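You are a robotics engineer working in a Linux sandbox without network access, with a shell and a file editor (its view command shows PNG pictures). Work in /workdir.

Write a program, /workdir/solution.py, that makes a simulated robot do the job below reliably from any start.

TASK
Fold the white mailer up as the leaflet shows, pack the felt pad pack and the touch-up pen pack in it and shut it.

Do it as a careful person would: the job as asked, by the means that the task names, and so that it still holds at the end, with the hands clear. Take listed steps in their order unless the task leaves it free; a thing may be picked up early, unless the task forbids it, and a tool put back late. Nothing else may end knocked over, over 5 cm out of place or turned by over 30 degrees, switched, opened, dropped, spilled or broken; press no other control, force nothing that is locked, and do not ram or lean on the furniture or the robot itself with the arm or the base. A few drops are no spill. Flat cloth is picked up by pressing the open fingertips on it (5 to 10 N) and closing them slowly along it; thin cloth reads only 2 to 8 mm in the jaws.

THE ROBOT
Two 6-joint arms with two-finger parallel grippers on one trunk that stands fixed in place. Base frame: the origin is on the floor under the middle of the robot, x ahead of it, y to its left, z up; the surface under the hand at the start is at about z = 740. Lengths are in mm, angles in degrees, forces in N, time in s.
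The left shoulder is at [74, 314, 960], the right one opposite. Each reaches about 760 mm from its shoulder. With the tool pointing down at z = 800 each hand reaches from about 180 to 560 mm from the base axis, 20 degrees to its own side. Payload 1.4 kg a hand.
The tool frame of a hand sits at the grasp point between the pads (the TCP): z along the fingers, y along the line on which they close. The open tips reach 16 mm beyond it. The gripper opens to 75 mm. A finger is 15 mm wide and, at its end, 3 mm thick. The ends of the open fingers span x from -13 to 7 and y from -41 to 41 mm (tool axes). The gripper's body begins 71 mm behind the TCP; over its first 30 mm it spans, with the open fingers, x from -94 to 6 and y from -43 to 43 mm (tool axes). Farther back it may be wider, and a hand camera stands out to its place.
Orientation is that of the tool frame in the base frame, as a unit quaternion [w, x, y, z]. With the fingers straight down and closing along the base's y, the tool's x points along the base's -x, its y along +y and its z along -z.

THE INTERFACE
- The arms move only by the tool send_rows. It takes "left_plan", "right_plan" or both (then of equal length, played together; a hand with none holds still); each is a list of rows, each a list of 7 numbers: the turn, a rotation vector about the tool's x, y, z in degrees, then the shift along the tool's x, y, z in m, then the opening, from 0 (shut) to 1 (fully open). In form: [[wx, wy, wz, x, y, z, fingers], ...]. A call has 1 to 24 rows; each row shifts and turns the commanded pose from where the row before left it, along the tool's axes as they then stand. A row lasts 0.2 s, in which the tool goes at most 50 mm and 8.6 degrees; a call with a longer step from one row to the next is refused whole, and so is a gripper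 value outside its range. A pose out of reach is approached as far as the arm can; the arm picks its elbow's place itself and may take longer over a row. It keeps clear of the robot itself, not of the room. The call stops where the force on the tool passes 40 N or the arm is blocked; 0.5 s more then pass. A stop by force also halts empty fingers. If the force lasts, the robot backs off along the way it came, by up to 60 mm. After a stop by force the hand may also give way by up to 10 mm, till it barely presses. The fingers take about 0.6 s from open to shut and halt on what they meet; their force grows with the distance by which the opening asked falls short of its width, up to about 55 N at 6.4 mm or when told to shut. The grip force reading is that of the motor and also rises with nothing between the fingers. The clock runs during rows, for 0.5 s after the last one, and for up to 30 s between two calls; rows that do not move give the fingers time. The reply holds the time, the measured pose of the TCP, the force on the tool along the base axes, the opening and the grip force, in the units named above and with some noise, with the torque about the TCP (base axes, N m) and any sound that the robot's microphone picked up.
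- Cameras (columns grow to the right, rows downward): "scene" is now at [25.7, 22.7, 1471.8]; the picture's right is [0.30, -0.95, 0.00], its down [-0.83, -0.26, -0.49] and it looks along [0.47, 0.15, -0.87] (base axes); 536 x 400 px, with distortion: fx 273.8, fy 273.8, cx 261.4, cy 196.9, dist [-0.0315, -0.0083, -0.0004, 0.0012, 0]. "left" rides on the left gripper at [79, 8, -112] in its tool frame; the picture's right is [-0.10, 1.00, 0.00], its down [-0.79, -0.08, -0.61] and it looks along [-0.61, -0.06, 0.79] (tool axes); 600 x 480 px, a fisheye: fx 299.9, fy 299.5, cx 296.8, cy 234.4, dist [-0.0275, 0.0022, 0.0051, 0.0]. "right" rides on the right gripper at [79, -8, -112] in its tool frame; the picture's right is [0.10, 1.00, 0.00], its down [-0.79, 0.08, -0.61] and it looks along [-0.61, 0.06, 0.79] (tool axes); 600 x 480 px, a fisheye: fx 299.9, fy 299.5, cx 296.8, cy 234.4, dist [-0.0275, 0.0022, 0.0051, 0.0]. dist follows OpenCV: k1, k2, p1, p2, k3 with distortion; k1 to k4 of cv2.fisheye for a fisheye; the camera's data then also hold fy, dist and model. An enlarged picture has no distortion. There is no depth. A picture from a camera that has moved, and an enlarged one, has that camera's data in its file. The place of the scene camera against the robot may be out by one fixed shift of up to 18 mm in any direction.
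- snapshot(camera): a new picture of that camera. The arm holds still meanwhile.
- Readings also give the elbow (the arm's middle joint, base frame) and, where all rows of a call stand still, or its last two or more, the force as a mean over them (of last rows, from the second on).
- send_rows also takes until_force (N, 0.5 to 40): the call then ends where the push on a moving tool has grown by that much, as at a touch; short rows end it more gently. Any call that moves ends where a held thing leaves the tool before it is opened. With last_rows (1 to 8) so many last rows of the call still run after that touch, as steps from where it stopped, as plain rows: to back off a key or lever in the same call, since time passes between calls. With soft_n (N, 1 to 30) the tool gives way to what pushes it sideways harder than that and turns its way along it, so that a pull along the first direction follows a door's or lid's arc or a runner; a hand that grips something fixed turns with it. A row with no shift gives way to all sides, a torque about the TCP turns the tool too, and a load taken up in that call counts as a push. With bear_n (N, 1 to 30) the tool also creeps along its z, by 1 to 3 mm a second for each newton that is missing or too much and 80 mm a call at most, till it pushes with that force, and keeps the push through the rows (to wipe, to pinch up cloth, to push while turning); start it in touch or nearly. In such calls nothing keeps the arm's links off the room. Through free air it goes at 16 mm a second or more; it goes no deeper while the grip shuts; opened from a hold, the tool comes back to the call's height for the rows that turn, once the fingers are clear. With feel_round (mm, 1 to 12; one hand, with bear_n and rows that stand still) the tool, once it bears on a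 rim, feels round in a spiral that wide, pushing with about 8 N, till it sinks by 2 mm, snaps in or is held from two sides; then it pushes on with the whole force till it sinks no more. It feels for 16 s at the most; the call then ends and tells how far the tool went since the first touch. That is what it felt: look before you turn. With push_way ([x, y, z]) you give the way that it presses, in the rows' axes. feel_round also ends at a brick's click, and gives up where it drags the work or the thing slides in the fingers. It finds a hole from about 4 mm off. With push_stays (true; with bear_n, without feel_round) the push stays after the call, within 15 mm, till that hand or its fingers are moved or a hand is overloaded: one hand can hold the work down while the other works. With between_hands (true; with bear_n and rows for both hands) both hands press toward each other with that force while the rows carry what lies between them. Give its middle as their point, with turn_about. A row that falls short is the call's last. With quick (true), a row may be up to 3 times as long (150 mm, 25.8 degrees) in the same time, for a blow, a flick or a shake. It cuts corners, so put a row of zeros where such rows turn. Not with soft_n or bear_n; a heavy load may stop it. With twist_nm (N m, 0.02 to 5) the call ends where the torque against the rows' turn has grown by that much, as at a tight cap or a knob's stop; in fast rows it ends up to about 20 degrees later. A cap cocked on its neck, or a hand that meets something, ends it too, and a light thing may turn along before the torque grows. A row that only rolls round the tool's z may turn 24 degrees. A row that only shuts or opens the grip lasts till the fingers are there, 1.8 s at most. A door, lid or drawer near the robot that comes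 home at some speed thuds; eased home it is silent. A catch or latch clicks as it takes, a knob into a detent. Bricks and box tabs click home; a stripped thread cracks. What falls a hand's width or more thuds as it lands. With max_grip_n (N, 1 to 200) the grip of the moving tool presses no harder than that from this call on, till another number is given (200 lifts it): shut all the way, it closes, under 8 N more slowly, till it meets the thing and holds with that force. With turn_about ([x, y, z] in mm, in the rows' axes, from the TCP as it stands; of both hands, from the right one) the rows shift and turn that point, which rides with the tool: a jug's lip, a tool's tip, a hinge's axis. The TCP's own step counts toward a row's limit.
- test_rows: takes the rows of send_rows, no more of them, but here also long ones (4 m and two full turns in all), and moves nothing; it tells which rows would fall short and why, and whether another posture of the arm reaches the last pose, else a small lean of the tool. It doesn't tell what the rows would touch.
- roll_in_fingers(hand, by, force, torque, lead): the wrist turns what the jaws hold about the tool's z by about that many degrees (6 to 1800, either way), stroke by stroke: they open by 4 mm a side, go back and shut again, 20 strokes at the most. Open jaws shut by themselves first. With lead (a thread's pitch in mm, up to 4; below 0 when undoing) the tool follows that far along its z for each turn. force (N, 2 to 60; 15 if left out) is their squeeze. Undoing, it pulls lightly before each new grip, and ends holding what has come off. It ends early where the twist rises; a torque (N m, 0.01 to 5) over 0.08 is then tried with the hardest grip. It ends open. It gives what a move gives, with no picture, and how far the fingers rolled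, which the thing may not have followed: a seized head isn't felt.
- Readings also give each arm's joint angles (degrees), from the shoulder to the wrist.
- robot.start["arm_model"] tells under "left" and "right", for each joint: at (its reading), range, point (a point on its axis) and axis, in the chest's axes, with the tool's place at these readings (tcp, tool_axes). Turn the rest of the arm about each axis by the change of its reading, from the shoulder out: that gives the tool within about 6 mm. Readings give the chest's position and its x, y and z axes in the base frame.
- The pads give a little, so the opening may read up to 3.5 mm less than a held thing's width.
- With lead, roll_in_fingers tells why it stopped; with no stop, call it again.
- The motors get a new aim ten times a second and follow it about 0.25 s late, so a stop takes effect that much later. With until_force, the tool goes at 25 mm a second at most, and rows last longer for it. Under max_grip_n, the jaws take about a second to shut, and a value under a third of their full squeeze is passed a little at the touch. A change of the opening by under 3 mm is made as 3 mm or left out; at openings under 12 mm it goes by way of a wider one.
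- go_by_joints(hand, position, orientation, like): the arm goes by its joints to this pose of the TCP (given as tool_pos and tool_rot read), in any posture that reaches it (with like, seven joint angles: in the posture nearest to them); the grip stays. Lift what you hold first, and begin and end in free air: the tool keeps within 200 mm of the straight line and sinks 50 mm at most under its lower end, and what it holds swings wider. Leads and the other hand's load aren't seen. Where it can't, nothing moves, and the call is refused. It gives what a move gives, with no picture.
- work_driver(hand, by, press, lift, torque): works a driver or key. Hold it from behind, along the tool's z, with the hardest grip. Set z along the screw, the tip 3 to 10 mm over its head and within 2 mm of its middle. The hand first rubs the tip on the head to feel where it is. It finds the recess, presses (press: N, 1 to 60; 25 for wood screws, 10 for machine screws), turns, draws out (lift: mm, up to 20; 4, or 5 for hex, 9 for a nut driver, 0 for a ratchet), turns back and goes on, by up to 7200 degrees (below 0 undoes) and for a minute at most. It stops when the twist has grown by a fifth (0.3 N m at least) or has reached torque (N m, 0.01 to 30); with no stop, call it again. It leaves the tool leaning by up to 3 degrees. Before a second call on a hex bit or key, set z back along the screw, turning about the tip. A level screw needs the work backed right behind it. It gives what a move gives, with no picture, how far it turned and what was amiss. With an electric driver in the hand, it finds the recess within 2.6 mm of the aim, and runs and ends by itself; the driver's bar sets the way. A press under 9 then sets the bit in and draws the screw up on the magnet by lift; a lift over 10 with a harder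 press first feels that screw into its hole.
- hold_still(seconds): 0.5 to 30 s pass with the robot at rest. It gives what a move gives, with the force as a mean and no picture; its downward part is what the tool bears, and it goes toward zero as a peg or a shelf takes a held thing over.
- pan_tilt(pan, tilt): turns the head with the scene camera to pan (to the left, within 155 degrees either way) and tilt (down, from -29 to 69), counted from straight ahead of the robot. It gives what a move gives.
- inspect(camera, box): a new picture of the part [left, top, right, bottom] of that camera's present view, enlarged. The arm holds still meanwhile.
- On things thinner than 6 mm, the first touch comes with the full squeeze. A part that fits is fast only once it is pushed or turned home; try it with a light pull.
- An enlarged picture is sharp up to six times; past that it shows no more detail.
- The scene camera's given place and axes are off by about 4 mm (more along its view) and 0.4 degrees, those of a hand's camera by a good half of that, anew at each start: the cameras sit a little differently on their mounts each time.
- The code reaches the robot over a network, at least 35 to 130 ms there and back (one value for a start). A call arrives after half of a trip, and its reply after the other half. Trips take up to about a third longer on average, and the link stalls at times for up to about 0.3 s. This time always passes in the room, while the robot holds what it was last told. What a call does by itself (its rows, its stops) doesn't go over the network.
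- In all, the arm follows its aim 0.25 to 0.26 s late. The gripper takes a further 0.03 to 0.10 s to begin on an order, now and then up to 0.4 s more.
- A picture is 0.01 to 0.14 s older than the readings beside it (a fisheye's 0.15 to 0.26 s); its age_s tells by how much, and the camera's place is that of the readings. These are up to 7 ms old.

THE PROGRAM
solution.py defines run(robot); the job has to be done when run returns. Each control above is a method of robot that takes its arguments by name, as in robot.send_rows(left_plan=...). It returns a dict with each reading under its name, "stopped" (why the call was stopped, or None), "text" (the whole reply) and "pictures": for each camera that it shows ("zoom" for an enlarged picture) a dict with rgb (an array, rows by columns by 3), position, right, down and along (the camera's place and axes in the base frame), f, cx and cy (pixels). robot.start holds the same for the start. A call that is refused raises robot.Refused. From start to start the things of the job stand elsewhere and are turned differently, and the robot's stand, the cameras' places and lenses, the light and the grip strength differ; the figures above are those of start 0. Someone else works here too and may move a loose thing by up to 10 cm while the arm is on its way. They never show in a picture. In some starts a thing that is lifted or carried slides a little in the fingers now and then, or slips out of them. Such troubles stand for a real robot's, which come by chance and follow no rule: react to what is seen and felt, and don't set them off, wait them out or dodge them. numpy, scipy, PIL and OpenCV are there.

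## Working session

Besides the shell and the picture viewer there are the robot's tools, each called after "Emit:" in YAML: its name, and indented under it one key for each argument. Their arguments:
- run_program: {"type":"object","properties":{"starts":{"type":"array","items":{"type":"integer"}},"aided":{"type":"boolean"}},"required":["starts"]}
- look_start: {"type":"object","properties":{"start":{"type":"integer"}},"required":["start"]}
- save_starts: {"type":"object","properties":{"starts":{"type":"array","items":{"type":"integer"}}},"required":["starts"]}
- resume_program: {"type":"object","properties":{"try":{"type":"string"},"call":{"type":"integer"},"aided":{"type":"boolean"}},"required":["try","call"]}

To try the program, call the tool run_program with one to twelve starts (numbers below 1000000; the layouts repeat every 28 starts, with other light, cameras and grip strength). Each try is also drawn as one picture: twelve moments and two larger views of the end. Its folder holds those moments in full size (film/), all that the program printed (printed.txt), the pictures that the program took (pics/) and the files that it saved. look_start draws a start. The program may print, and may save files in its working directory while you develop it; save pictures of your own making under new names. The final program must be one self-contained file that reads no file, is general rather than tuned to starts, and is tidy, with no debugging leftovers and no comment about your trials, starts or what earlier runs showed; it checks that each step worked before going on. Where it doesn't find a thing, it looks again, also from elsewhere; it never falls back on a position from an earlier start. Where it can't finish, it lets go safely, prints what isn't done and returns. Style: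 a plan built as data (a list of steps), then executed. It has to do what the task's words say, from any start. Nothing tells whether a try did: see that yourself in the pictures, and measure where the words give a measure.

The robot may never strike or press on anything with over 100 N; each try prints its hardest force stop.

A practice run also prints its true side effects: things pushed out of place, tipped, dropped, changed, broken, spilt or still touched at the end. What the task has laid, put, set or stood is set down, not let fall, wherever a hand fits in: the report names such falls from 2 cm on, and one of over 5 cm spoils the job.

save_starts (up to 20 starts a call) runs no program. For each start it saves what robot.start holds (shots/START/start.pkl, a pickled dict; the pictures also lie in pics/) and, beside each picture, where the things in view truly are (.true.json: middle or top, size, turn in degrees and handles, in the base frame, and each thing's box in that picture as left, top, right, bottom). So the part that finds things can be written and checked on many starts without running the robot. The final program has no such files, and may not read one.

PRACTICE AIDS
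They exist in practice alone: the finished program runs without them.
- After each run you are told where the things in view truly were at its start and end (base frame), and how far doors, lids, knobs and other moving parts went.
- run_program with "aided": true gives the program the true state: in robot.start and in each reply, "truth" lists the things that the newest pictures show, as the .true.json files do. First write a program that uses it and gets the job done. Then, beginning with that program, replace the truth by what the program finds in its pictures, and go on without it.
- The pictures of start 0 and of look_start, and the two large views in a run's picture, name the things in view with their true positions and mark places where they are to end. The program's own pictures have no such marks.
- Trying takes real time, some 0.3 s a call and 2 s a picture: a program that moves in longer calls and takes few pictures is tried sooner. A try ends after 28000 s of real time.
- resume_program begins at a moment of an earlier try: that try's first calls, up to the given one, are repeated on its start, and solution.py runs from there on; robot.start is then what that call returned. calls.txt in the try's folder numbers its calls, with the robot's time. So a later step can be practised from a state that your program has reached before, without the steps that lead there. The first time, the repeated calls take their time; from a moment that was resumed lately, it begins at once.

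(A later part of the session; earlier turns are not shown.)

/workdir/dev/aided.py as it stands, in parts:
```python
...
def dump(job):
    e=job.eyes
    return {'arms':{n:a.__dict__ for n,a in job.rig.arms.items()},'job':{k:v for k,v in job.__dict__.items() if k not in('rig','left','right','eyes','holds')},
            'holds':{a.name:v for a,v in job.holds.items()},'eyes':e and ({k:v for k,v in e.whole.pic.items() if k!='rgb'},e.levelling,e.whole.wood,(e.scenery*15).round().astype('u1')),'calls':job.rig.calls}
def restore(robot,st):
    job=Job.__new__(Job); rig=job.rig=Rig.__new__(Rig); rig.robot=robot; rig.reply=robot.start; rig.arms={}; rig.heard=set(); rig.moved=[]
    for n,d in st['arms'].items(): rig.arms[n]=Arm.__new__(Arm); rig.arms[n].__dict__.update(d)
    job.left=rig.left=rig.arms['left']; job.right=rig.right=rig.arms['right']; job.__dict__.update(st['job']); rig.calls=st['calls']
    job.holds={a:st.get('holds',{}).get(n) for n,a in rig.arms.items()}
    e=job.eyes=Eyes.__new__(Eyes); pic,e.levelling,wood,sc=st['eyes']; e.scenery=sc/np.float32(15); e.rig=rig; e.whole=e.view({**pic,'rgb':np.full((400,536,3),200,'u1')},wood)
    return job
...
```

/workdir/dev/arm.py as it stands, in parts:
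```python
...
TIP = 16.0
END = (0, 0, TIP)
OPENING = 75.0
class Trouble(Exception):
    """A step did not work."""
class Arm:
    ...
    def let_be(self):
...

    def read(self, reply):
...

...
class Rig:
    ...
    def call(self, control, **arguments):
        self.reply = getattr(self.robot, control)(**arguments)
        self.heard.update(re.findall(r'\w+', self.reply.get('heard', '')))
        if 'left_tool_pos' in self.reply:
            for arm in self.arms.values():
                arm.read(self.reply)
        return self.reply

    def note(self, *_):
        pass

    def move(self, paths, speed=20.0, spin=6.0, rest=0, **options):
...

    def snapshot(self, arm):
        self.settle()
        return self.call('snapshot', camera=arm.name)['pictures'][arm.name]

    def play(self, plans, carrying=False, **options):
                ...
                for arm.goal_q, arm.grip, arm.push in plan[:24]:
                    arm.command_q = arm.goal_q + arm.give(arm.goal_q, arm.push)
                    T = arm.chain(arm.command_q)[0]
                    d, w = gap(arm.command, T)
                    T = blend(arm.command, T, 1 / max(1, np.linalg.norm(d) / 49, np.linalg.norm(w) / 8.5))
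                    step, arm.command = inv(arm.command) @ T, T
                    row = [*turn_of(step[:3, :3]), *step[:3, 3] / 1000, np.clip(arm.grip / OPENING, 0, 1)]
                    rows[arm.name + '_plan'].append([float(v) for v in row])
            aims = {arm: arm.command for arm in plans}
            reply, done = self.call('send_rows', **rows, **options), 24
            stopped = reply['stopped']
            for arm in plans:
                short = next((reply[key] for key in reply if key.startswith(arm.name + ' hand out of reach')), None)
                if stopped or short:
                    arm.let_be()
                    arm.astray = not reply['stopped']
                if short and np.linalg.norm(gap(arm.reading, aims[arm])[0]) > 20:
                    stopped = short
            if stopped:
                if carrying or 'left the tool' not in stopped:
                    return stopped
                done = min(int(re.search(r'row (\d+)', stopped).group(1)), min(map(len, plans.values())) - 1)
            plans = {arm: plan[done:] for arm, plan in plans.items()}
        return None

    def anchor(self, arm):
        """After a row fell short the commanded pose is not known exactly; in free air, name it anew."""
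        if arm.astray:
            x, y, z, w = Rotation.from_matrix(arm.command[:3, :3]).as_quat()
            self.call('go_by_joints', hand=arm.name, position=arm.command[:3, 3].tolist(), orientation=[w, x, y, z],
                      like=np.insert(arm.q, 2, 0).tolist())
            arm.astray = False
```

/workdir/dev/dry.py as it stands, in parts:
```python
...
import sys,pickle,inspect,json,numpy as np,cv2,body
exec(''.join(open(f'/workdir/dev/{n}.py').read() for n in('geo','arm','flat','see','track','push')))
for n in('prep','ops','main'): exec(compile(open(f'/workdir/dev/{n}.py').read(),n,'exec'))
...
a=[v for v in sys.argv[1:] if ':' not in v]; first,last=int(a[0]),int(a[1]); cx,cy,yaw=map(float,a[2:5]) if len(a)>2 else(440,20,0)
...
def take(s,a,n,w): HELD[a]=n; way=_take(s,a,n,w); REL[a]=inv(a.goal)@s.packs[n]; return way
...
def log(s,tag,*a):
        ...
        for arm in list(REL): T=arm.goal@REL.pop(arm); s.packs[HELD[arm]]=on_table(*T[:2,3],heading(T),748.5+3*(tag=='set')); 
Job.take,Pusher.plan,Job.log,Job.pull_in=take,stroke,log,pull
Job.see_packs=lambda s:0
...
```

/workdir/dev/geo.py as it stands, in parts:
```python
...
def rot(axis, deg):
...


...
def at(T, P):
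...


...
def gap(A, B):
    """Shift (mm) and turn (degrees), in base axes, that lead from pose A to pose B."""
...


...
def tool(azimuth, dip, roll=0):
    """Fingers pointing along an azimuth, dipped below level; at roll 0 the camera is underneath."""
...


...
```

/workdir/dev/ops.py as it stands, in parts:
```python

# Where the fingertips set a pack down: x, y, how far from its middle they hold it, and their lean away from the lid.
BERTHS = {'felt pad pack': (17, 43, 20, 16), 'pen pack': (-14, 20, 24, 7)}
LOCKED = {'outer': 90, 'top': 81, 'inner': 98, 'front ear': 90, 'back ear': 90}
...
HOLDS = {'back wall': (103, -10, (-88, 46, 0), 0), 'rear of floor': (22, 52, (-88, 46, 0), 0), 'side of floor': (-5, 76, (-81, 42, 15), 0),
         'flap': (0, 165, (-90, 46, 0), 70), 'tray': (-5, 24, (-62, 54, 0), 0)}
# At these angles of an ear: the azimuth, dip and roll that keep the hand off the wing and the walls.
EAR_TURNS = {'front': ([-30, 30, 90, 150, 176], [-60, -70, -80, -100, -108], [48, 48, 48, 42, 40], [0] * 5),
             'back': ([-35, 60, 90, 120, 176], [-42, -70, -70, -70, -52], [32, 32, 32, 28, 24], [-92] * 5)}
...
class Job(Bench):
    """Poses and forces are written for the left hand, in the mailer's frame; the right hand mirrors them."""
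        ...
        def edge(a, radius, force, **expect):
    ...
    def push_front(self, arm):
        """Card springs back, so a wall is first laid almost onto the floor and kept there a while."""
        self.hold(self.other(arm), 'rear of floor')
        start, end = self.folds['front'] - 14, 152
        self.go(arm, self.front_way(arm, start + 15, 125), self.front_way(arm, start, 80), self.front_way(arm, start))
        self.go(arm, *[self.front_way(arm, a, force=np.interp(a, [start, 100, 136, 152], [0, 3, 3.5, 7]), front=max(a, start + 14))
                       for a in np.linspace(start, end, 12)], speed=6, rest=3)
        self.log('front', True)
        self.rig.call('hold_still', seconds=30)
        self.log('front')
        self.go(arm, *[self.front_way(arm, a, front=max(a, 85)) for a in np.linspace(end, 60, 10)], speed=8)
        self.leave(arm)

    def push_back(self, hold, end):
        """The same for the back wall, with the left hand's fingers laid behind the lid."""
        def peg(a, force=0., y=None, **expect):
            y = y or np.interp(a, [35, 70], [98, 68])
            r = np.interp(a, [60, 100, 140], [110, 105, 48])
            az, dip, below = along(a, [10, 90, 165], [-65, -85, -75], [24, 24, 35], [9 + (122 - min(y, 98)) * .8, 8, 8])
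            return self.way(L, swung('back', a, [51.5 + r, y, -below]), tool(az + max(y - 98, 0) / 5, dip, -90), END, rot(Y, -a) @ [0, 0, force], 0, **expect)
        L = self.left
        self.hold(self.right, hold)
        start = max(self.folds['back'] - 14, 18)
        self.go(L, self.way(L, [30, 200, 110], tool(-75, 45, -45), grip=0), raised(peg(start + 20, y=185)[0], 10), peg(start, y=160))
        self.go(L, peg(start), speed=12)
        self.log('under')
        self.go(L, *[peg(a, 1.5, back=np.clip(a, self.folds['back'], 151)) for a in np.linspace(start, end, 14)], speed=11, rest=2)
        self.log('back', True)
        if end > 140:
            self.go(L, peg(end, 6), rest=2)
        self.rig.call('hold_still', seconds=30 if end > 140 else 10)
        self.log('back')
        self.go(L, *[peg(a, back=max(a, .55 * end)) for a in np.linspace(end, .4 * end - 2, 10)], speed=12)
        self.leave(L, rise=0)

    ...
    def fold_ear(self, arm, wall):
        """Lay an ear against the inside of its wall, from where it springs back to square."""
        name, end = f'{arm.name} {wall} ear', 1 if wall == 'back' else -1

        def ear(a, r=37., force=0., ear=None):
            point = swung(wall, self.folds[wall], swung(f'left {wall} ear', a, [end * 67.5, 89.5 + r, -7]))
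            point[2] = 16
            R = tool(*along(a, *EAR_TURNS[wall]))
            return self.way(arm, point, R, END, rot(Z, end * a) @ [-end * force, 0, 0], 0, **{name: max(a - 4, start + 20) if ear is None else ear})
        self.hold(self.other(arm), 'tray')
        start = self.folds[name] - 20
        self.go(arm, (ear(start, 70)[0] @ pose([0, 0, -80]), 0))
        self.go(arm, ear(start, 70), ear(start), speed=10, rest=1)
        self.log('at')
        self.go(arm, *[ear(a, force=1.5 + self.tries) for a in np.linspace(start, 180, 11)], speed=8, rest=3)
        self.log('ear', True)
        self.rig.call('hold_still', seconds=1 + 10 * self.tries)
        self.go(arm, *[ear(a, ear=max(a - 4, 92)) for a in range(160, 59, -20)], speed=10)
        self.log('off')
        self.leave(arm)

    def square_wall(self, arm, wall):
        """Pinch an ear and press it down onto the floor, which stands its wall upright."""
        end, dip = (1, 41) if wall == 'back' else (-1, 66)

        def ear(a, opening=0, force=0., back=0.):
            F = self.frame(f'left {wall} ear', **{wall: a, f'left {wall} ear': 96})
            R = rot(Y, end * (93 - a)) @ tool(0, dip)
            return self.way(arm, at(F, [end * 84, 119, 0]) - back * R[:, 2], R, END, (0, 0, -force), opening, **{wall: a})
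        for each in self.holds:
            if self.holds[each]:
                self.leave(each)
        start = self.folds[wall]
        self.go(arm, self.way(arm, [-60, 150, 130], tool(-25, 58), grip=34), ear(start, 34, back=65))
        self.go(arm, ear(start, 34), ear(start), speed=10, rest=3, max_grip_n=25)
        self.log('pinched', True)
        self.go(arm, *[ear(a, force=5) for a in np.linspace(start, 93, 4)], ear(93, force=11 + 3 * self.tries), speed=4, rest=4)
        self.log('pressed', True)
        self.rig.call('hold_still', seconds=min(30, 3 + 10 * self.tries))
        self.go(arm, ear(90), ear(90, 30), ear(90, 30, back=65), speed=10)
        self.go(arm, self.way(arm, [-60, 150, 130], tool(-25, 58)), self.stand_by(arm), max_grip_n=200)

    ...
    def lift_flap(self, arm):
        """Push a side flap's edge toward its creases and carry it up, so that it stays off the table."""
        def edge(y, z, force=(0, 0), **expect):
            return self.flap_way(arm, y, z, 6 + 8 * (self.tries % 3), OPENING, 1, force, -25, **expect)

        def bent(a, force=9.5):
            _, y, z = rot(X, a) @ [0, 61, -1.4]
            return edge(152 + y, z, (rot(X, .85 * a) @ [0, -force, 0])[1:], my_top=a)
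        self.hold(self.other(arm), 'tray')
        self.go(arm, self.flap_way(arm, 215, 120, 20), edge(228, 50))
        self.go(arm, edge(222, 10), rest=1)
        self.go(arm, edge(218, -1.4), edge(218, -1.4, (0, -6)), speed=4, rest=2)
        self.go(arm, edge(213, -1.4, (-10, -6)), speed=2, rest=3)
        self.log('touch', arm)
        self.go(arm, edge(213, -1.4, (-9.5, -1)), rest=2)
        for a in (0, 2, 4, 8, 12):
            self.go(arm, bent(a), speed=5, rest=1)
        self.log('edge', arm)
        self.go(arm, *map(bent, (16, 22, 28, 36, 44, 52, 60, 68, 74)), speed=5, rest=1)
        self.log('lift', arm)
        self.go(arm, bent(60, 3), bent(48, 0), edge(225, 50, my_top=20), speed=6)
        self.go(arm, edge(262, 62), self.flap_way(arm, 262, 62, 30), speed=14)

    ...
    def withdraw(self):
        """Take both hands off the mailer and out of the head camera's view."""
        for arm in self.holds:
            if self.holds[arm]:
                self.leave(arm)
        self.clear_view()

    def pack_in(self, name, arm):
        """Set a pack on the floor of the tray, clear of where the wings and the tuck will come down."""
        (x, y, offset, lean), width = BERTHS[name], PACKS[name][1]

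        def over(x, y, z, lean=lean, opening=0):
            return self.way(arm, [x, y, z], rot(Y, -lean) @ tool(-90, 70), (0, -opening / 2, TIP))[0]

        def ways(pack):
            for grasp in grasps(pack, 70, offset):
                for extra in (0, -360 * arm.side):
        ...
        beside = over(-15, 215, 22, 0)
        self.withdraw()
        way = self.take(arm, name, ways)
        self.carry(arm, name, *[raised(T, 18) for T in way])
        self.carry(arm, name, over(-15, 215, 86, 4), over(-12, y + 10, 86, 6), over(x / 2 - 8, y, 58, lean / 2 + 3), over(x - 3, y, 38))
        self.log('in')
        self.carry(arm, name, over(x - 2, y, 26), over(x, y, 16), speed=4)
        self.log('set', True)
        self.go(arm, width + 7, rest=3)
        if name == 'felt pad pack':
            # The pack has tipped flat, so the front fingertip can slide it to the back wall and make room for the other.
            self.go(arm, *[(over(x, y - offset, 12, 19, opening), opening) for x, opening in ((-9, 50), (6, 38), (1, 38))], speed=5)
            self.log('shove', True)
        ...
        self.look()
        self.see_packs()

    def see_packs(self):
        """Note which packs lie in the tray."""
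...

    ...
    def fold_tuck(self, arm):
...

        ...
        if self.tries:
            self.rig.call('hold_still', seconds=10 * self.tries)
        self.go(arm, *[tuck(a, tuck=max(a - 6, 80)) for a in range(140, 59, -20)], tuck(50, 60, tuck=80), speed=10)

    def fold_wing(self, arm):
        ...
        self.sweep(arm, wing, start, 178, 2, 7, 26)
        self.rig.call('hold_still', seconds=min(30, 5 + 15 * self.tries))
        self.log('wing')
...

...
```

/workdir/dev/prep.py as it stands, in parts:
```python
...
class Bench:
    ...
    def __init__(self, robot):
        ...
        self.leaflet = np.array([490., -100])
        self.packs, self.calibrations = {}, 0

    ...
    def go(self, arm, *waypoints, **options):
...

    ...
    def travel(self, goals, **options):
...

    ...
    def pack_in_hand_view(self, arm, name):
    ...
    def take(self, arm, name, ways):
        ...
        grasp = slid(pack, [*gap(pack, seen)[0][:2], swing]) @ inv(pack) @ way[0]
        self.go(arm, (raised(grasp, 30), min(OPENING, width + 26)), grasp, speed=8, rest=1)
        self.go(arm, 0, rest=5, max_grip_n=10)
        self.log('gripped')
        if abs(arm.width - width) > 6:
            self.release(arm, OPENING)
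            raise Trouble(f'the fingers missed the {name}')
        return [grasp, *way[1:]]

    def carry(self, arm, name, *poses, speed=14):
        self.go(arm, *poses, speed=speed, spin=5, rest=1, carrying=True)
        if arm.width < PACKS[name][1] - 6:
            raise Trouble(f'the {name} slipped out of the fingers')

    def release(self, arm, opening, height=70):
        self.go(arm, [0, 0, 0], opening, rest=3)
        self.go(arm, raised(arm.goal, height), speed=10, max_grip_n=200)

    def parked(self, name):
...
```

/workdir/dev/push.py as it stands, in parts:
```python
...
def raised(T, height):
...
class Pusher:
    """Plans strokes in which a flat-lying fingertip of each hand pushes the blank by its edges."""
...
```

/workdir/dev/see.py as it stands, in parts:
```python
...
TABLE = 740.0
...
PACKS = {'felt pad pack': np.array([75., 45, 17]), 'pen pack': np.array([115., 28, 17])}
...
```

```bash
cd /workdir/runs; for f in 0[5-9]*/log.txt; do awk -v f=${f%/*} '/^  (felt pad|pen) pack \[/{k=$1; gsub(/[][]/," "); n=NF; x=$(n-2); y=$(n-1); if((k in X) && !moved[k] && (x-X[k])^2+(y-Y[k])^2>100) print f,k,X[k],Y[k],"->",x,y; X[k]=x;Y[k]=y;moved[k]=0} / down:/{moved["felt"]=moved["pen"]=1}' $f; done | head; grep -l 'lying still\|slipped out\|missed the' */log.txt */printed.txt | tr '\n' ' '; grep -h -i 'someone\|moved by\|slid in\|slip' */printed.txt | cut -c1-150 | sort | uniq -c | sort -rn | head -5; sed -n '/^class Eyes/,$p' ../dev/track.py
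```

```text
083_start0 felt 417.6 -329.4 -> 653.2 -581.4
083_start1 felt 509.7 -277. -> 470. -318.1
083_start1 felt 410. -382. -> 463.5 -14.1
083_start4 pen 476.7 333.6 -> 461. 353.
088_start5 pen 671.5 288.4 -> 586.3 292.3
088_start5 felt 484.3 -382. -> 415.3 -351.1
092_start2 felt 317.9 -193.7 -> 306.6 -290.4
088_start5/log.txt 092_start2/log.txt 088_start5/printed.txt 092_start2/printed.txt       1 9 0.5 90 40 (0, 0) got 24 [-35.  -9.] at [ 168. -106.] [-86. 111.] slip [4. 8.] [-33. -56.] lag [-5.  1.] [22. 10.]
      1 6 4 95 50 25 0 got 7 [8.1 8.8] slip [-3. 28.] [ -1. -10.] lag [-9. -7.  2.] [19. -5.  3.]
      1 6 30 95 50 20 0 got 3 [10.9  0.3] slip [11. 27.] [  2. -11.] lag [-8. -7.  2.] [15. -3.  3.]
      1 6 12 95 62 -30 0 got -1 [ 5.3 -1.9] slip [3. 3.] [10. 40.] lag [50. -6.  7.] [-5. -0.  2.]
      1 6 12 95 50 0 -60 got -3 [ 10.9 -40.9] slip [-8.  5.] [-14.   4.] lag [-10. -15.   3.] [ 4. -4.  2.]
class Eyes:
    """The head camera, held still over the table."""

    def __init__(self, rig):
        self.rig, self.levelling = rig, np.eye(4)
        rig.call('pan_tilt', pan=0, tilt=60)
        self.whole, self.scenery = self.wide(), None

    def view(self, pic, wood=None):
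        return View(pic, self.levelling @ camera_pose(pic), wood)

    def wide(self):
        return self.view(self.rig.call('snapshot', camera='scene')['pictures']['scene'])

    def zoom(self, points, margin=9):
        """An enlarged picture that holds these points."""
        uv, size = self.whole.pixels(points), np.array(self.whole.r.shape[::-1])
        half = size * max(1 / 12, *((np.ptp(uv, axis=0) / 2 + margin) / size))
        middle = np.clip((uv.min(0) + uv.max(0)) / 2, half, size - half)
        box = [int(v) for v in (*(middle - half), *(middle + half))]
        return self.view(self.rig.call('inspect', camera='scene', box=box)['pictures']['zoom'], self.whole.wood)

    def blank(self, level=False):
        """Pose of the flat blank, or None. It lies level, so it can also show how the camera is tilted."""
        self.whole = self.wide()
        rough = spot_blank(self.whole)
        if rough is None:
            return None
        view = self.zoom(at(rough, EDGE_POINT))
        place = (lambda x: nudge(rough, x)) if level else (lambda x: slid(rough, x))
        _, T, count, share = fit_flat(view.pic, lambda x: (view.camera, place(x)),
                                      np.array([9, 9, 12, .5, .5, 3] if level else [9, 9, 3.]), (12, 8, 4, 3, 3))
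        if count < 120 or share < .7:
            return None
        flat = on_table(*T[:2, 3], heading(T))
        self.levelling = flat @ inv(T) @ self.levelling
        covered = np.zeros(self.whole.r.shape, 'u1')
        for outline in FACES:
            cv2.fillPoly(covered, [self.whole.pixels(at(T, outline[1, :, :3])).round().astype('i4')], 1)
        self.scenery = self.whole.faces() * (1 - cv2.dilate(covered, np.ones((7, 7))))
        return flat

    def mailer(self, box, folds, slack, loose):
        """The pose and folds of the mailer, which were these. It is sought farther off if they fit badly."""
        states = [folds] + [{**folds, name: a} for name, span in loose.items() for a in np.linspace(span[0], span[-1], 4)]
        points = np.concatenate([at(T, outline[1, :, :3]) for state in states for T, outline in zip(panel_poses(box, state).values(), FACES)])
        best = (-1, None)
        for reach in (1, 3):
            view = self.zoom(points, 13 * reach)
            ground = on_level(view.pic, view.camera, np.indices(view.r.shape)[::-1].reshape(2, -1).T, TABLE)
            behind = sample(self.scenery, self.whole.pixels(ground)).reshape(view.r.shape)
            known = uncovered(view, [arm.true_chain(arm.q) for arm in self.rig.arms.values()])
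            likeness = Likeness(view, behind, known, lit='lid' in loose)
            found = likeness.fit(box, folds, slack, loose, reach)
            best = max(best, (likeness.agreement(*found), found), key=lambda option: option[0])
            self.agreement = best[0]
            if best[0] > .75:
                break
        if best[0] < .5:
            raise Trouble('the mailer is not to be seen')
        return best[1]
```

```bash
cd /workdir/runs; for r in 092_start2 088_start5; do echo $r; awk '/== lay the/{p=1} /== slide/{p=0} p' $r/log.txt | cut -c1-140 | head -24; done
```

```text
092_start2
== lay the felt pad pack aside try 0 (2) call 30
  felt pad pack [ 317.9 -193.7] 115
  felt pad pack [ 317.9 -193.7] 115
  35 seen [ 1.4  0.7 -1.5]: @473,109,741 y243 t0 | r[340  17  77]w75
  37 gripped:  | r[339  17   7]w0
  39 trouble the fingers missed the felt pad pack:  | r[339  16  76]w75
== lay the felt pad pack aside try 1 (2) call 39
  felt pad pack [ 306.6 -290.4] 111
  felt pad pack [ 306.6 -290.4] 111
  44 seen [ 1.4 -2.3  3. ]:  | r[432  49  76]w75
  46 gripped:  | r[432  52   6]w44
  48 down:  | r[432 170   6]w44
  felt pad pack [ 411.4 -344.4] 111
== lay the pen pack aside try 0 (3) call 52
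  pen pack [589.1 359.7] 39
  pen pack [589.1 359.7] 39
  57 seen [ 1.1 -0.5  0. ]:  | l[-276    3   76]w75
  59 gripped:  | l[-278    5    8]w27
  61 down:  | l[-291 -204    8]w27
  pen pack [412.3 467. ] 39
088_start5
== lay the felt pad pack aside try 0 (2) call 30
  felt pad pack [ 484.3 -382. ] 174
== lay the pen pack aside try 0 (3) call 31
  pen pack [671.5 288.4] 46
  pen pack [671.5 288.4] 46
  pen pack [586.3 292.3] 46
  42 seen [1.4 1.4 0. ]: @447,50,741 y112 t0 | l[ 160 -220   78]w75
  44 gripped:  | l[ 159 -223    7]w27
  46 down:  | l[ 347 -107    7]w27
  pen pack [412.1 423.4] 46
```

```bash
cd /workdir/dev; cat > /tmp/ed.py <<'E'
def sub(f,a,b,n=1):
    p='/workdir/dev/'+f+'.py'; s=open(p).read(); assert s.count(a)>=1,(f,a); assert n==0 or s.count(a)==n,(f,a,s.count(a)); open(p,'w').write(s.replace(a,b))
E
cat > /tmp/e1.py <<'E'
exec(open('/tmp/ed.py').read())
sub('arm',"""            for arm in plans:
                short = next((reply[key] for key in reply if key.startswith(arm.name + ' hand out of reach')), None)
                if stopped or short:
                    arm.let_be()
                    arm.astray = not reply['stopped']
                if short and np.linalg.norm(gap(arm.reading, aims[arm])[0]) > 20:
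""","""            for arm in self.arms.values():
                short = next((reply[key] for key in reply if key.startswith(arm.name + ' hand out of reach')), None)
                if reply['stopped'] or short:
                    arm.let_be()
                    arm.astray = True
                if short and np.linalg.norm(gap(arm.reading, aims[arm])[0]) > 20:
""")
sub('arm',"aims = {arm: arm.command for arm in plans}","aims = {arm: arm.command for arm in self.arms.values()}")
sub('arm','"""After a row fell short the commanded','"""After a stop or a row that fell short the commanded')
sub('arm',"""    def snapshot(self, arm):""","""    def dwell(self, seconds):
        self.call('hold_still', seconds=min(seconds, 30))

    def snapshot(self, arm):""")
for a,b in(("self.rig.call('hold_still', seconds=30)","self.rig.dwell(30)"),("self.rig.call('hold_still', seconds=30 if end > 140 else 10)","self.rig.dwell(30 if end > 140 else 10)"),
  ("self.rig.call('hold_still', seconds=1 + 10 * self.tries)","self.rig.dwell(1 + 10 * self.tries)"),("self.rig.call('hold_still', seconds=min(30, 3 + 10 * self.tries))","self.rig.dwell(3 + 10 * self.tries)"),
  ("self.rig.call('hold_still', seconds=10 * self.tries)","self.rig.dwell(10 * self.tries)"),("self.rig.call('hold_still', seconds=min(30, 5 + 15 * self.tries))","self.rig.dwell(5 + 15 * self.tries)")): sub('ops',a,b)
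sub('ops',"[-60, -70, -80, -100, -108], [48, 48, 48, 42, 40], [0] * 5)","[-60, -70, -80, -99, -102], [48, 48, 48, 37, 34.5], [0, 0, 0, -3, -12])")
sub('ops',"'tray': (-5, 24, (-62, 54, 0), 0)","'tray': (-5, 24, (-60, 52, 0), 0)")
sub('ops',"'pen pack': (-14, 20, 24, 7)}","'pen pack': (-16, 20, 22, 24, 9)}")
sub('ops',"(17, 43, 20, 16)","(17, 43, 16, 20, 16)")
sub('ops',"set a pack down: x, y, how far","set a pack down: x, y, z, how far")
sub('ops',"(x, y, offset, lean), width = BERTHS","(x, y, z, offset, lean), width = BERTHS")
sub('ops',"""        self.withdraw()
        way = self.take(""","""        self.withdraw()
        if self.tries:
            self.see_packs()
        if name in self.packed:
            return
        way = self.take(""")
sub('ops',"""over(x - 2, y, 26), over(x, y, 16), speed=4)""","""over(x - 2, y, z + 9), over(x, y, z), speed=4)""")
sub('ops',"self.go(arm, width + 7, rest=3)","self.set_grip(arm, width + 7)")
sub('ops',"((-9, 50), (6, 38), (1, 38))","((-9, 50), (10, 35), (2, 35))")
sub('ops',"R = rot(Y, end * (93 - a)) @ tool(0, dip)","R = rot(Y, follow * (93 - a)) @ tool(0, dip)")
sub('ops',"end, dip = (1, 41) if wall == 'back' else (-1, 66)","end, dip, follow = (1, 41, 1) if wall == 'back' else (-1, 66, -.5)")
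sub('ops',"""        self.go(arm, edge(213, -1.4, (-10, -6)), speed=2, rest=3)
""","""        self.go(arm, edge(213, -1.4, (-10, -6)), speed=2, rest=3)
        self.go(arm, edge(213, -1.4, (-10, -16)), rest=2)
""")
sub('ops',"""        for arm in self.holds:
            if np.linalg.norm(at(arm.now, END) - self.box[:3, 3]) < 270:""","""        for arm in self.holds:
            if arm in self.taken and arm.width > 15:
                self.put_back(arm)
            elif self.box is not None and np.linalg.norm(at(arm.now, END) - self.box[:3, 3]) < 270:""")
sub('prep',"self.packs, self.calibrations = {}, 0","self.packs, self.taken, self.calibrations = {}, {}, 0")
sub('prep',"""        self.go(arm, (raised(grasp, 30), min(OPENING, width + 26)), grasp, speed=8, rest=1)
        self.go(arm, 0, rest=5, max_grip_n=10)
        self.log('gripped')
        if abs(arm.width - width) > 6:
            self.release(arm, OPENING)
            raise Trouble(f'the fingers missed the {name}')
        return [grasp, *way[1:]]
""","""        self.go(arm, raised(grasp, 26), speed=8, rest=1)
        still = self.pack_in_hand_view(arm, name)
        self.log('still %s' % (still is not None and gap(seen, still)[0][:2]))
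        if still is None or np.linalg.norm(gap(seen, still)[0]) < 12:
            self.go(arm, min(OPENING, width + 26), grasp, speed=8, rest=1)
            if gap(grasp, arm.now)[0][2] < 5:
                self.set_grip(arm, 0)
        self.log('gripped')
        if abs(arm.width - width) > 6:
            self.release(arm, OPENING)
            raise Trouble(f'the fingers missed the {name}')
        self.taken[arm] = grasp
        return [grasp, *way[1:]]

    def set_grip(self, arm, opening):
        \"\"\"Shut the fingers gently on a pack or open them, in one step: an opening near its width would crush it.\"\"\"
        arm.grip = opening
        self.taken.pop(arm, None)
        self.go(arm, None, rest=3 if opening else 6, max_grip_n=10)
""")
sub('prep',"""        self.go(arm, [0, 0, 0], opening, rest=3)
        self.go(arm, raised(arm.goal, height), speed=10, max_grip_n=200)
""","""        self.set_grip(arm, opening)
        self.go(arm, (raised(arm.goal, 70), [0, 0, 0]), speed=10, max_grip_n=200)

    def put_back(self, arm):
        \"\"\"Set a pack that is still in the hand down where it was taken.\"\"\"
        self.go(arm, raised(arm.goal, max(0, TABLE + 100 - at(arm.goal, END)[2])), speed=10)
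        self.travel({arm: raised(self.taken[arm], 95)})
        self.go(arm, self.taken[arm], speed=8, rest=1)
        self.release(arm, OPENING)
""")
sub('prep',"def release(self, arm, opening, height=70):","def release(self, arm, opening):")
sub('prep',"""        if arm.width < PACKS[name][1] - 6:
            raise""","""        if arm.width < PACKS[name][1] - 6:
            raise""")
sub('aided',"job.__dict__.update(st['job']);","job.__dict__.update({'taken':{},**st['job']});")
sub('aided',"if k not in('rig','left','right','eyes','holds')}","if k not in('rig','left','right','eyes','holds','taken')}")
sub('aided',"""tag+=f" tips {at(N,[6,w,TIP]).round(1)} {at(N,[6,-w,TIP]).round(1)} F{a.force.round()}\"""","""tag+=f" tip {at(N,[6,w*a.side,TIP]).round(1)} F{a.force.round()}\"""")
sub('dry',"Job.take,Pusher.plan,Job.log,Job.pull_in=take,stroke,log,pull","Job.take,Job.log,Job.pull_in=take,log,pull; Job.slide_blank=lambda s:setattr(s,'box',s.place)")
E
python /tmp/e1.py; export OMP_NUM_THREADS=1; (python dry.py 6 27 445 98 0 l:2 o:'m5|bracket|j4|fore|cam|body|motor|stalk|lug|carriage' b:1 > /tmp/a.txt 2>&1) & python dry.py 6 27 385 15 0 l:2 o:'m5|bracket|j4|fore|cam|body|motor|stalk|lug|carriage' > /tmp/b.txt 2>&1; wait; for f in a b; do grep -B1 '^   \|TROUBLE\|Error' /tmp/$f.txt | grep -v '^--' | sed 's/ rows [0-9-]*//; s/@[0-9]*//g; s/ row [0-9]*$//' | uniq | cut -c1-120 | head -50; echo ------; done
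```

```text
8 push_back ('side of floor', 98)
   o199: Lcarriage-/left wing:-1 
   o205: Lcarriage-/left wing:-1 
9 push_back ('flap', 158)
   o199: Lcarriage+/left wing:-1 
   o205: Lcarriage+/left wing:-1 
10 spread_wing ('left',)
   o217:  lJ4 margin 2
18 lift_flap ('right',)
   o276: Lm5/tuck:-3 Lcarriage-/front:0 
   o277: Lm5/tuck:-3 Lcarriage-/front:0 
   o278: Lm5/tuck:-3 Lcarriage-/front:0 
   o279: Lm5/tuck:-3 Lcarriage-/front:0 
   o280: Lm5/tuck:-3 Lcarriage-/front:0 
   o281: Lm5/tuck:-3 Lcarriage-/front:0 
   o283: Lm5/tuck:-3 Lcarriage-/front:0 
   o285: Lm5/tuck:-3 Lcarriage-/front:0 
   o287: Lm5/tuck:-3 Lcarriage-/front:0 
   o289: Lm5/tuck:-3 Lcarriage-/front:0 
   o290: Lm5/tuck:-3 Lcarriage-/front:0 
19 roll_flap ('right',)
   o296: Lm5/tuck:-3 Lcarriage-/front:0 
   o298: Lm5/tuck:-3 Lcarriage-/front:0 
   o300: Lm5/tuck:-3 Lcarriage-/front:0 
   o302: Lm5/tuck:-3 Lcarriage-/front:0 Rcarriage+/tuck:2 
   o304: Lm5/tuck:-3 Lcarriage-/front:0 Rcarriage+/lid:1 Rcarriage+/tuck:1 Rcarriage-/right wing:1 
   o307: Lm5/tuck:-3 Lcarriage-/front:0 Rcarriage+/lid:2 Rcarriage+/right wing:2 
   o310: Lm5/tuck:-3 Lcarriage-/front:0 Rcarriage+/right wing:1 Rcarriage+/lid:2 
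   o312: Lm5/tuck:-3 Lcarriage-/front:0 Rcarriage-/right wing:1 Rcarriage+/lid:1 
   o318: Lm5/tuck:-3 Lcarriage-/front:0 Rcarriage+/lid:1 Rcarriage+/right wing:2 
   o318: Lm5/tuck:-3 Lcarriage-/front:0 Rcarriage+/lid:2 Rcarriage+/right wing:2 
   o323: Lm5/tuck:-3 Lcarriage-/front:0 Rcarriage+/lid:2 Rcarriage+/right wing:2 
   o324: Lm5/tuck:-3 Lcarriage-/front:0 Rcarriage-/right wing:1 Rcarriage+/lid:2 Rcarriage+/tuck:2 
   o325: Lm5/tuck:-3 Lcarriage-/front:0 Rcarriage+/tuck:2 
   o325: Lm5/tuck:-3 Lcarriage-/front:0 
20 lift_flap ('left',)
   o276: Lm5/tuck:-3 Lcarriage-/front:0 
   o276: Lm5/tuck:0 
   o276: Rcarriage+/front:0 
   o277: Rcarriage+/front:0 
   o278: Rcarriage+/front:0 
   o279: Rcarriage+/front:0 
   o280: Rcarriage+/front:0 
   o281: Rcarriage+/front:0 
   o283: Rcarriage+/front:0 
   o285: Rcarriage+/front:0 
   o287: Rcarriage+/front:0 
   o289: Rcarriage+/front:0 
   o290: Rcarriage+/front:0 
21 roll_flap ('left',)
------
8 push_back ('side of floor', 98)
   o199: Lcarriage-/left wing:-1 
   o205: Lcarriage-/left wing:-1 
9 push_back ('flap', 158)
   o199: Lcarriage+/left wing:-1 
   o205: Lcarriage+/left wing:-1 
18 lift_flap ('right',)
   o276: Lcarriage-/front:0 
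19 roll_flap ('right',)
   o302: Rcarriage+/tuck:2 
   o304: Lm5/Rm5:-4 Rcarriage+/lid:1 Rcarriage+/tuck:1 Rcarriage-/right wing:1 
   o307: Lm5/Rm5:-10 Rcarriage+/lid:2 Rcarriage+/right wing:2 
   o310: Rcarriage+/right wing:1 Rcarriage+/lid:2 
   o312: Lm5/Rm5:-6 Rcarriage-/right wing:1 Rcarriage+/lid:1 
   o318: Lm5/Rm5:-8 Rcarriage+/lid:1 Rcarriage+/right wing:2 
   o318: Lm5/Rm5:-8 Rcarriage+/right wing:2 Rcarriage+/lid:2 
   o323: Lm5/Rm5:-8 Rcarriage+/right wing:2 Rcarriage+/lid:2 
   o324: Lm5/Rm5:-8 Rcarriage-/right wing:1 Rcarriage+/lid:2 Rcarriage+/tuck:2 
   o325: Rcarriage+/tuck:2 
20 lift_flap ('left',)
   o276: Lcarriage-/front:0 
   o276: Rcarriage+/front:0 
21 roll_flap ('left',)
   o302: Lcarriage-/tuck:2 
   o304: Lm5/Rm5:-1 Lcarriage-/lid:1 Lcarriage-/tuck:1 Lcarriage+/left wing:1 
   o307: Lm5/Rm5:-7 Lcarriage-/lid:2 Lcarriage-/left wing:2 
   o310: Lcarriage-/lid:1 Lcarriage+/left wing:1 
   o312: Lm5/Rm5:-3 Lcarriage-/lid:1 Lcarriage+/left wing:2 
   o318: Lm5/Rm5:-5 Lcarriage-/lid:1 Lcarriage-/left wing:2 
   o318: Lm5/Rm5:-5 Lcarriage-/left wing:2 Lcarriage-/lid:2 
   o323: Lm5/Rm5:-5 Lcarriage-/left wing:2 Lcarriage-/lid:2 
   o324: Lm5/Rm5:-5 Lcarriage+/left wing:1 Lcarriage-/lid:2 Lcarriage-/tuck:2 
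   o325: Lcarriage-/tuck:2 
22 pack_in ('felt pad pack', 'right')
   o346: Rcarriage+/front:0 
   o357: Rcarriage-/lid:1 
24 fold_tuck ('right',)
   o417: Lcarriage-/left wing:-2 
25 fold_wing ('right',)
   o441: Rcarriage-/tuck:-1 
26 fold_wing ('left',)
   o438: Lcarriage-/left wing:-2 
   o441: Lcarriage+/tuck:-1 
------
```

```bash
cd /workdir; ls; ls dev; wc -l dev/*.py; cat dev/mk.py; cat dev/main.py
```

```text
__pycache__
dev
old
pics
runs
shots
solution.py
start0
aided.py
arm.py
body.py
dbg.py
dry.py
ds.py
exp.py
flat.py
geo.py
hand.pkl
lib.py
main.py
mk.py
mont.py
ops.py
opt.py
pics.py
prep.py
psim.py
push.py
reach.sh
scan.py
see.py
t.py
track.py
tt.py
tt.sh
util.py
    92 dev/aided.py
   259 dev/arm.py
    99 dev/body.py
    17 dev/dbg.py
    94 dev/dry.py
    39 dev/ds.py
     8 dev/exp.py
    60 dev/flat.py
   204 dev/geo.py
     2 dev/lib.py
    91 dev/main.py
     8 dev/mk.py
    12 dev/mont.py
   521 dev/ops.py
    38 dev/opt.py
    11 dev/pics.py
   300 dev/prep.py
    57 dev/psim.py
   135 dev/push.py
    44 dev/scan.py
   147 dev/see.py
    11 dev/t.py
   204 dev/track.py
    21 dev/tt.py
    27 dev/util.py
  2501 total
"""mk.py [run number] [first step] [last step] [state]: build the aided practice program"""
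import sys,glob,base64,zlib,pickle
a=sys.argv[1:]; run=a[0] if a else '-'; first=int(a[1]) if len(a)>1 else 0; last=int(a[2]) if len(a)>2 else 99
st=''
if run!='-':
    f=glob.glob(f'/workdir/runs/0{run.replace(".","_start")}{"" if "." in run else "_*"}/state{a[3] if len(a)>3 else first}.pkl')[0]; raw=open(f,'rb').read(); st=base64.b64encode(zlib.compress(raw)).decode(); print(f.split('/')[-2],'call',pickle.loads(raw)['calls'])
s=''.join(open(f'/workdir/dev/{n}.py').read() for n in('geo','arm','flat','see','track','dbg','push','prep','ops','main','aided'))+f'STATE={st!r}; FIRST={first}; LAST={last}; VERBOSE=False; PICS=True\n'
open('/workdir/solution.py','w').write(s); compile(s,'s','exec')


# ---------------------------------------------------------------- the plan
# loose: the angles at which the creases that a step works on may stand after it. done: the check of its result.
Step = collections.namedtuple('Step', 'title action arguments done loose', defaults=[{}])
TRIES = 6


def fold(title, action, arguments, crease, least, span):
    return Step(title, action, arguments, lambda job: job.folds[crease] >= least, {crease: range(*span, 3)})


def park(name, hand):
    return Step(f'lay the {name} aside', Job.park, (name, hand), lambda job: job.parked(name))


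def pack(name, hand):
    return Step(f'pack the {name}', Job.pack_in, (name, hand), lambda job: name in job.packed)


def spread(side):
    return Step(f'bend the {side} wing back', Job.spread_wing, (side,), lambda job: job.folds[side + ' wing'] < 6,
                {side + ' wing': range(-30, 40, 3)})


def side_wall(side):
    outer, top, inner = (f'{side} {name}' for name in ('outer', 'top', 'inner'))
    return [Step(f'lift the {side} flap', Job.lift_flap, (side,), lambda job: job.flap_height(side) > 14,
                 {top: range(0, 50, 6), inner: range(0, 40, 8), outer: range(0, 20, 6)}),
            Step(f'roll the {side} flap over', Job.roll_flap, (side,), lambda job: side in job.locked,
                 {outer: range(0, 91, 9), top: range(0, 91, 16), inner: range(0, 101, 20)})]


PLAN = [
    Step('find the mailer', Job.survey, (), lambda job: job.place is not None),
    Step('calibrate the arms', Job.calibrate, (), lambda job: job.calibrations > 0),
    park('felt pad pack', 'right'),
    park('pen pack', 'left'),
    Step('slide the mailer between the hands', Job.slide_blank, (), Job.in_place),
    Step('calibrate the arms there', Job.calibrate, (), lambda job: job.calibrations > 1),
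    Step('raise the front wall', Job.raise_front, ('right',), lambda job: job.folds['front'] >= 30,
         {'front': range(0, 120, 5), 'back': range(0, 50, 10), 'floor': range(0, 45, 10)}),
    fold('fold the front wall up', Job.push_front, ('right',), 'front', 78, (20, 120)),
    fold('raise the back wall', Job.push_back, ('side of floor', 98), 'back', 44, (10, 110)),
    fold('fold the back wall up', Job.push_back, ('flap', 158), 'back', 78, (10, 110)),
    *map(spread, HANDS),
    *[fold(f'fold the {side} {wall} ear in', Job.fold_ear, (side, wall), f'{side} {wall} ear', 86, (-30, 120))
      for side in HANDS for wall in ('front', 'back')],
    fold('square the front wall', Job.square_wall, ('left', 'front'), 'front', 83, (55, 110)),
    fold('square the back wall', Job.square_wall, ('left', 'back'), 'back', 84, (55, 110)),
    *side_wall('right'),
    *side_wall('left'),
    pack('felt pad pack', 'right'),
    pack('pen pack', 'left'),
    fold('fold the tuck in', Job.fold_tuck, ('right',), 'tuck', 68, (-10, 120)),
    fold('fold the right wing in', Job.fold_wing, ('right',), 'right wing', 83, (-20, 120)),
    fold('fold the left wing in', Job.fold_wing, ('left',), 'left wing', 83, (-20, 120)),
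    Step('shut the lid', Job.shut_lid, ('left',), Job.is_shut, {'lid': range(-4, 95, 4), 'tuck': range(45, 111, 8)}),
]


def carry_out(job, step):
    """Do a step, and again if need be, till its result is seen. Tells whether it was."""
    job.loose = step.loose
    for job.tries in range(TRIES):
        if step.done(job):
            return True
        job.log('== %s try %d' % (step.title, job.tries))
        try:
            step.action(job, *[job.rig.arms.get(word, word) for word in step.arguments])
            if step.loose:
                job.look()
        except (Trouble, job.rig.robot.Refused) as trouble:
            print(f'{step.title}: {trouble}')
            job.log('trouble %s' % trouble)
            with contextlib.suppress(Trouble, job.rig.robot.Refused):
                job.recover()
    return step.done(job)


def run(robot):
    job = Job(robot)
    for k, step in enumerate(PLAN):
        if not carry_out(job, step):
            print('Not done:', '; '.join(later.title for later in PLAN[k:]))
            break
    else:
        print('The mailer is folded, packed and shut.')
    with contextlib.suppress(Trouble, robot.Refused):
        job.recover()
        job.clear_view()
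```

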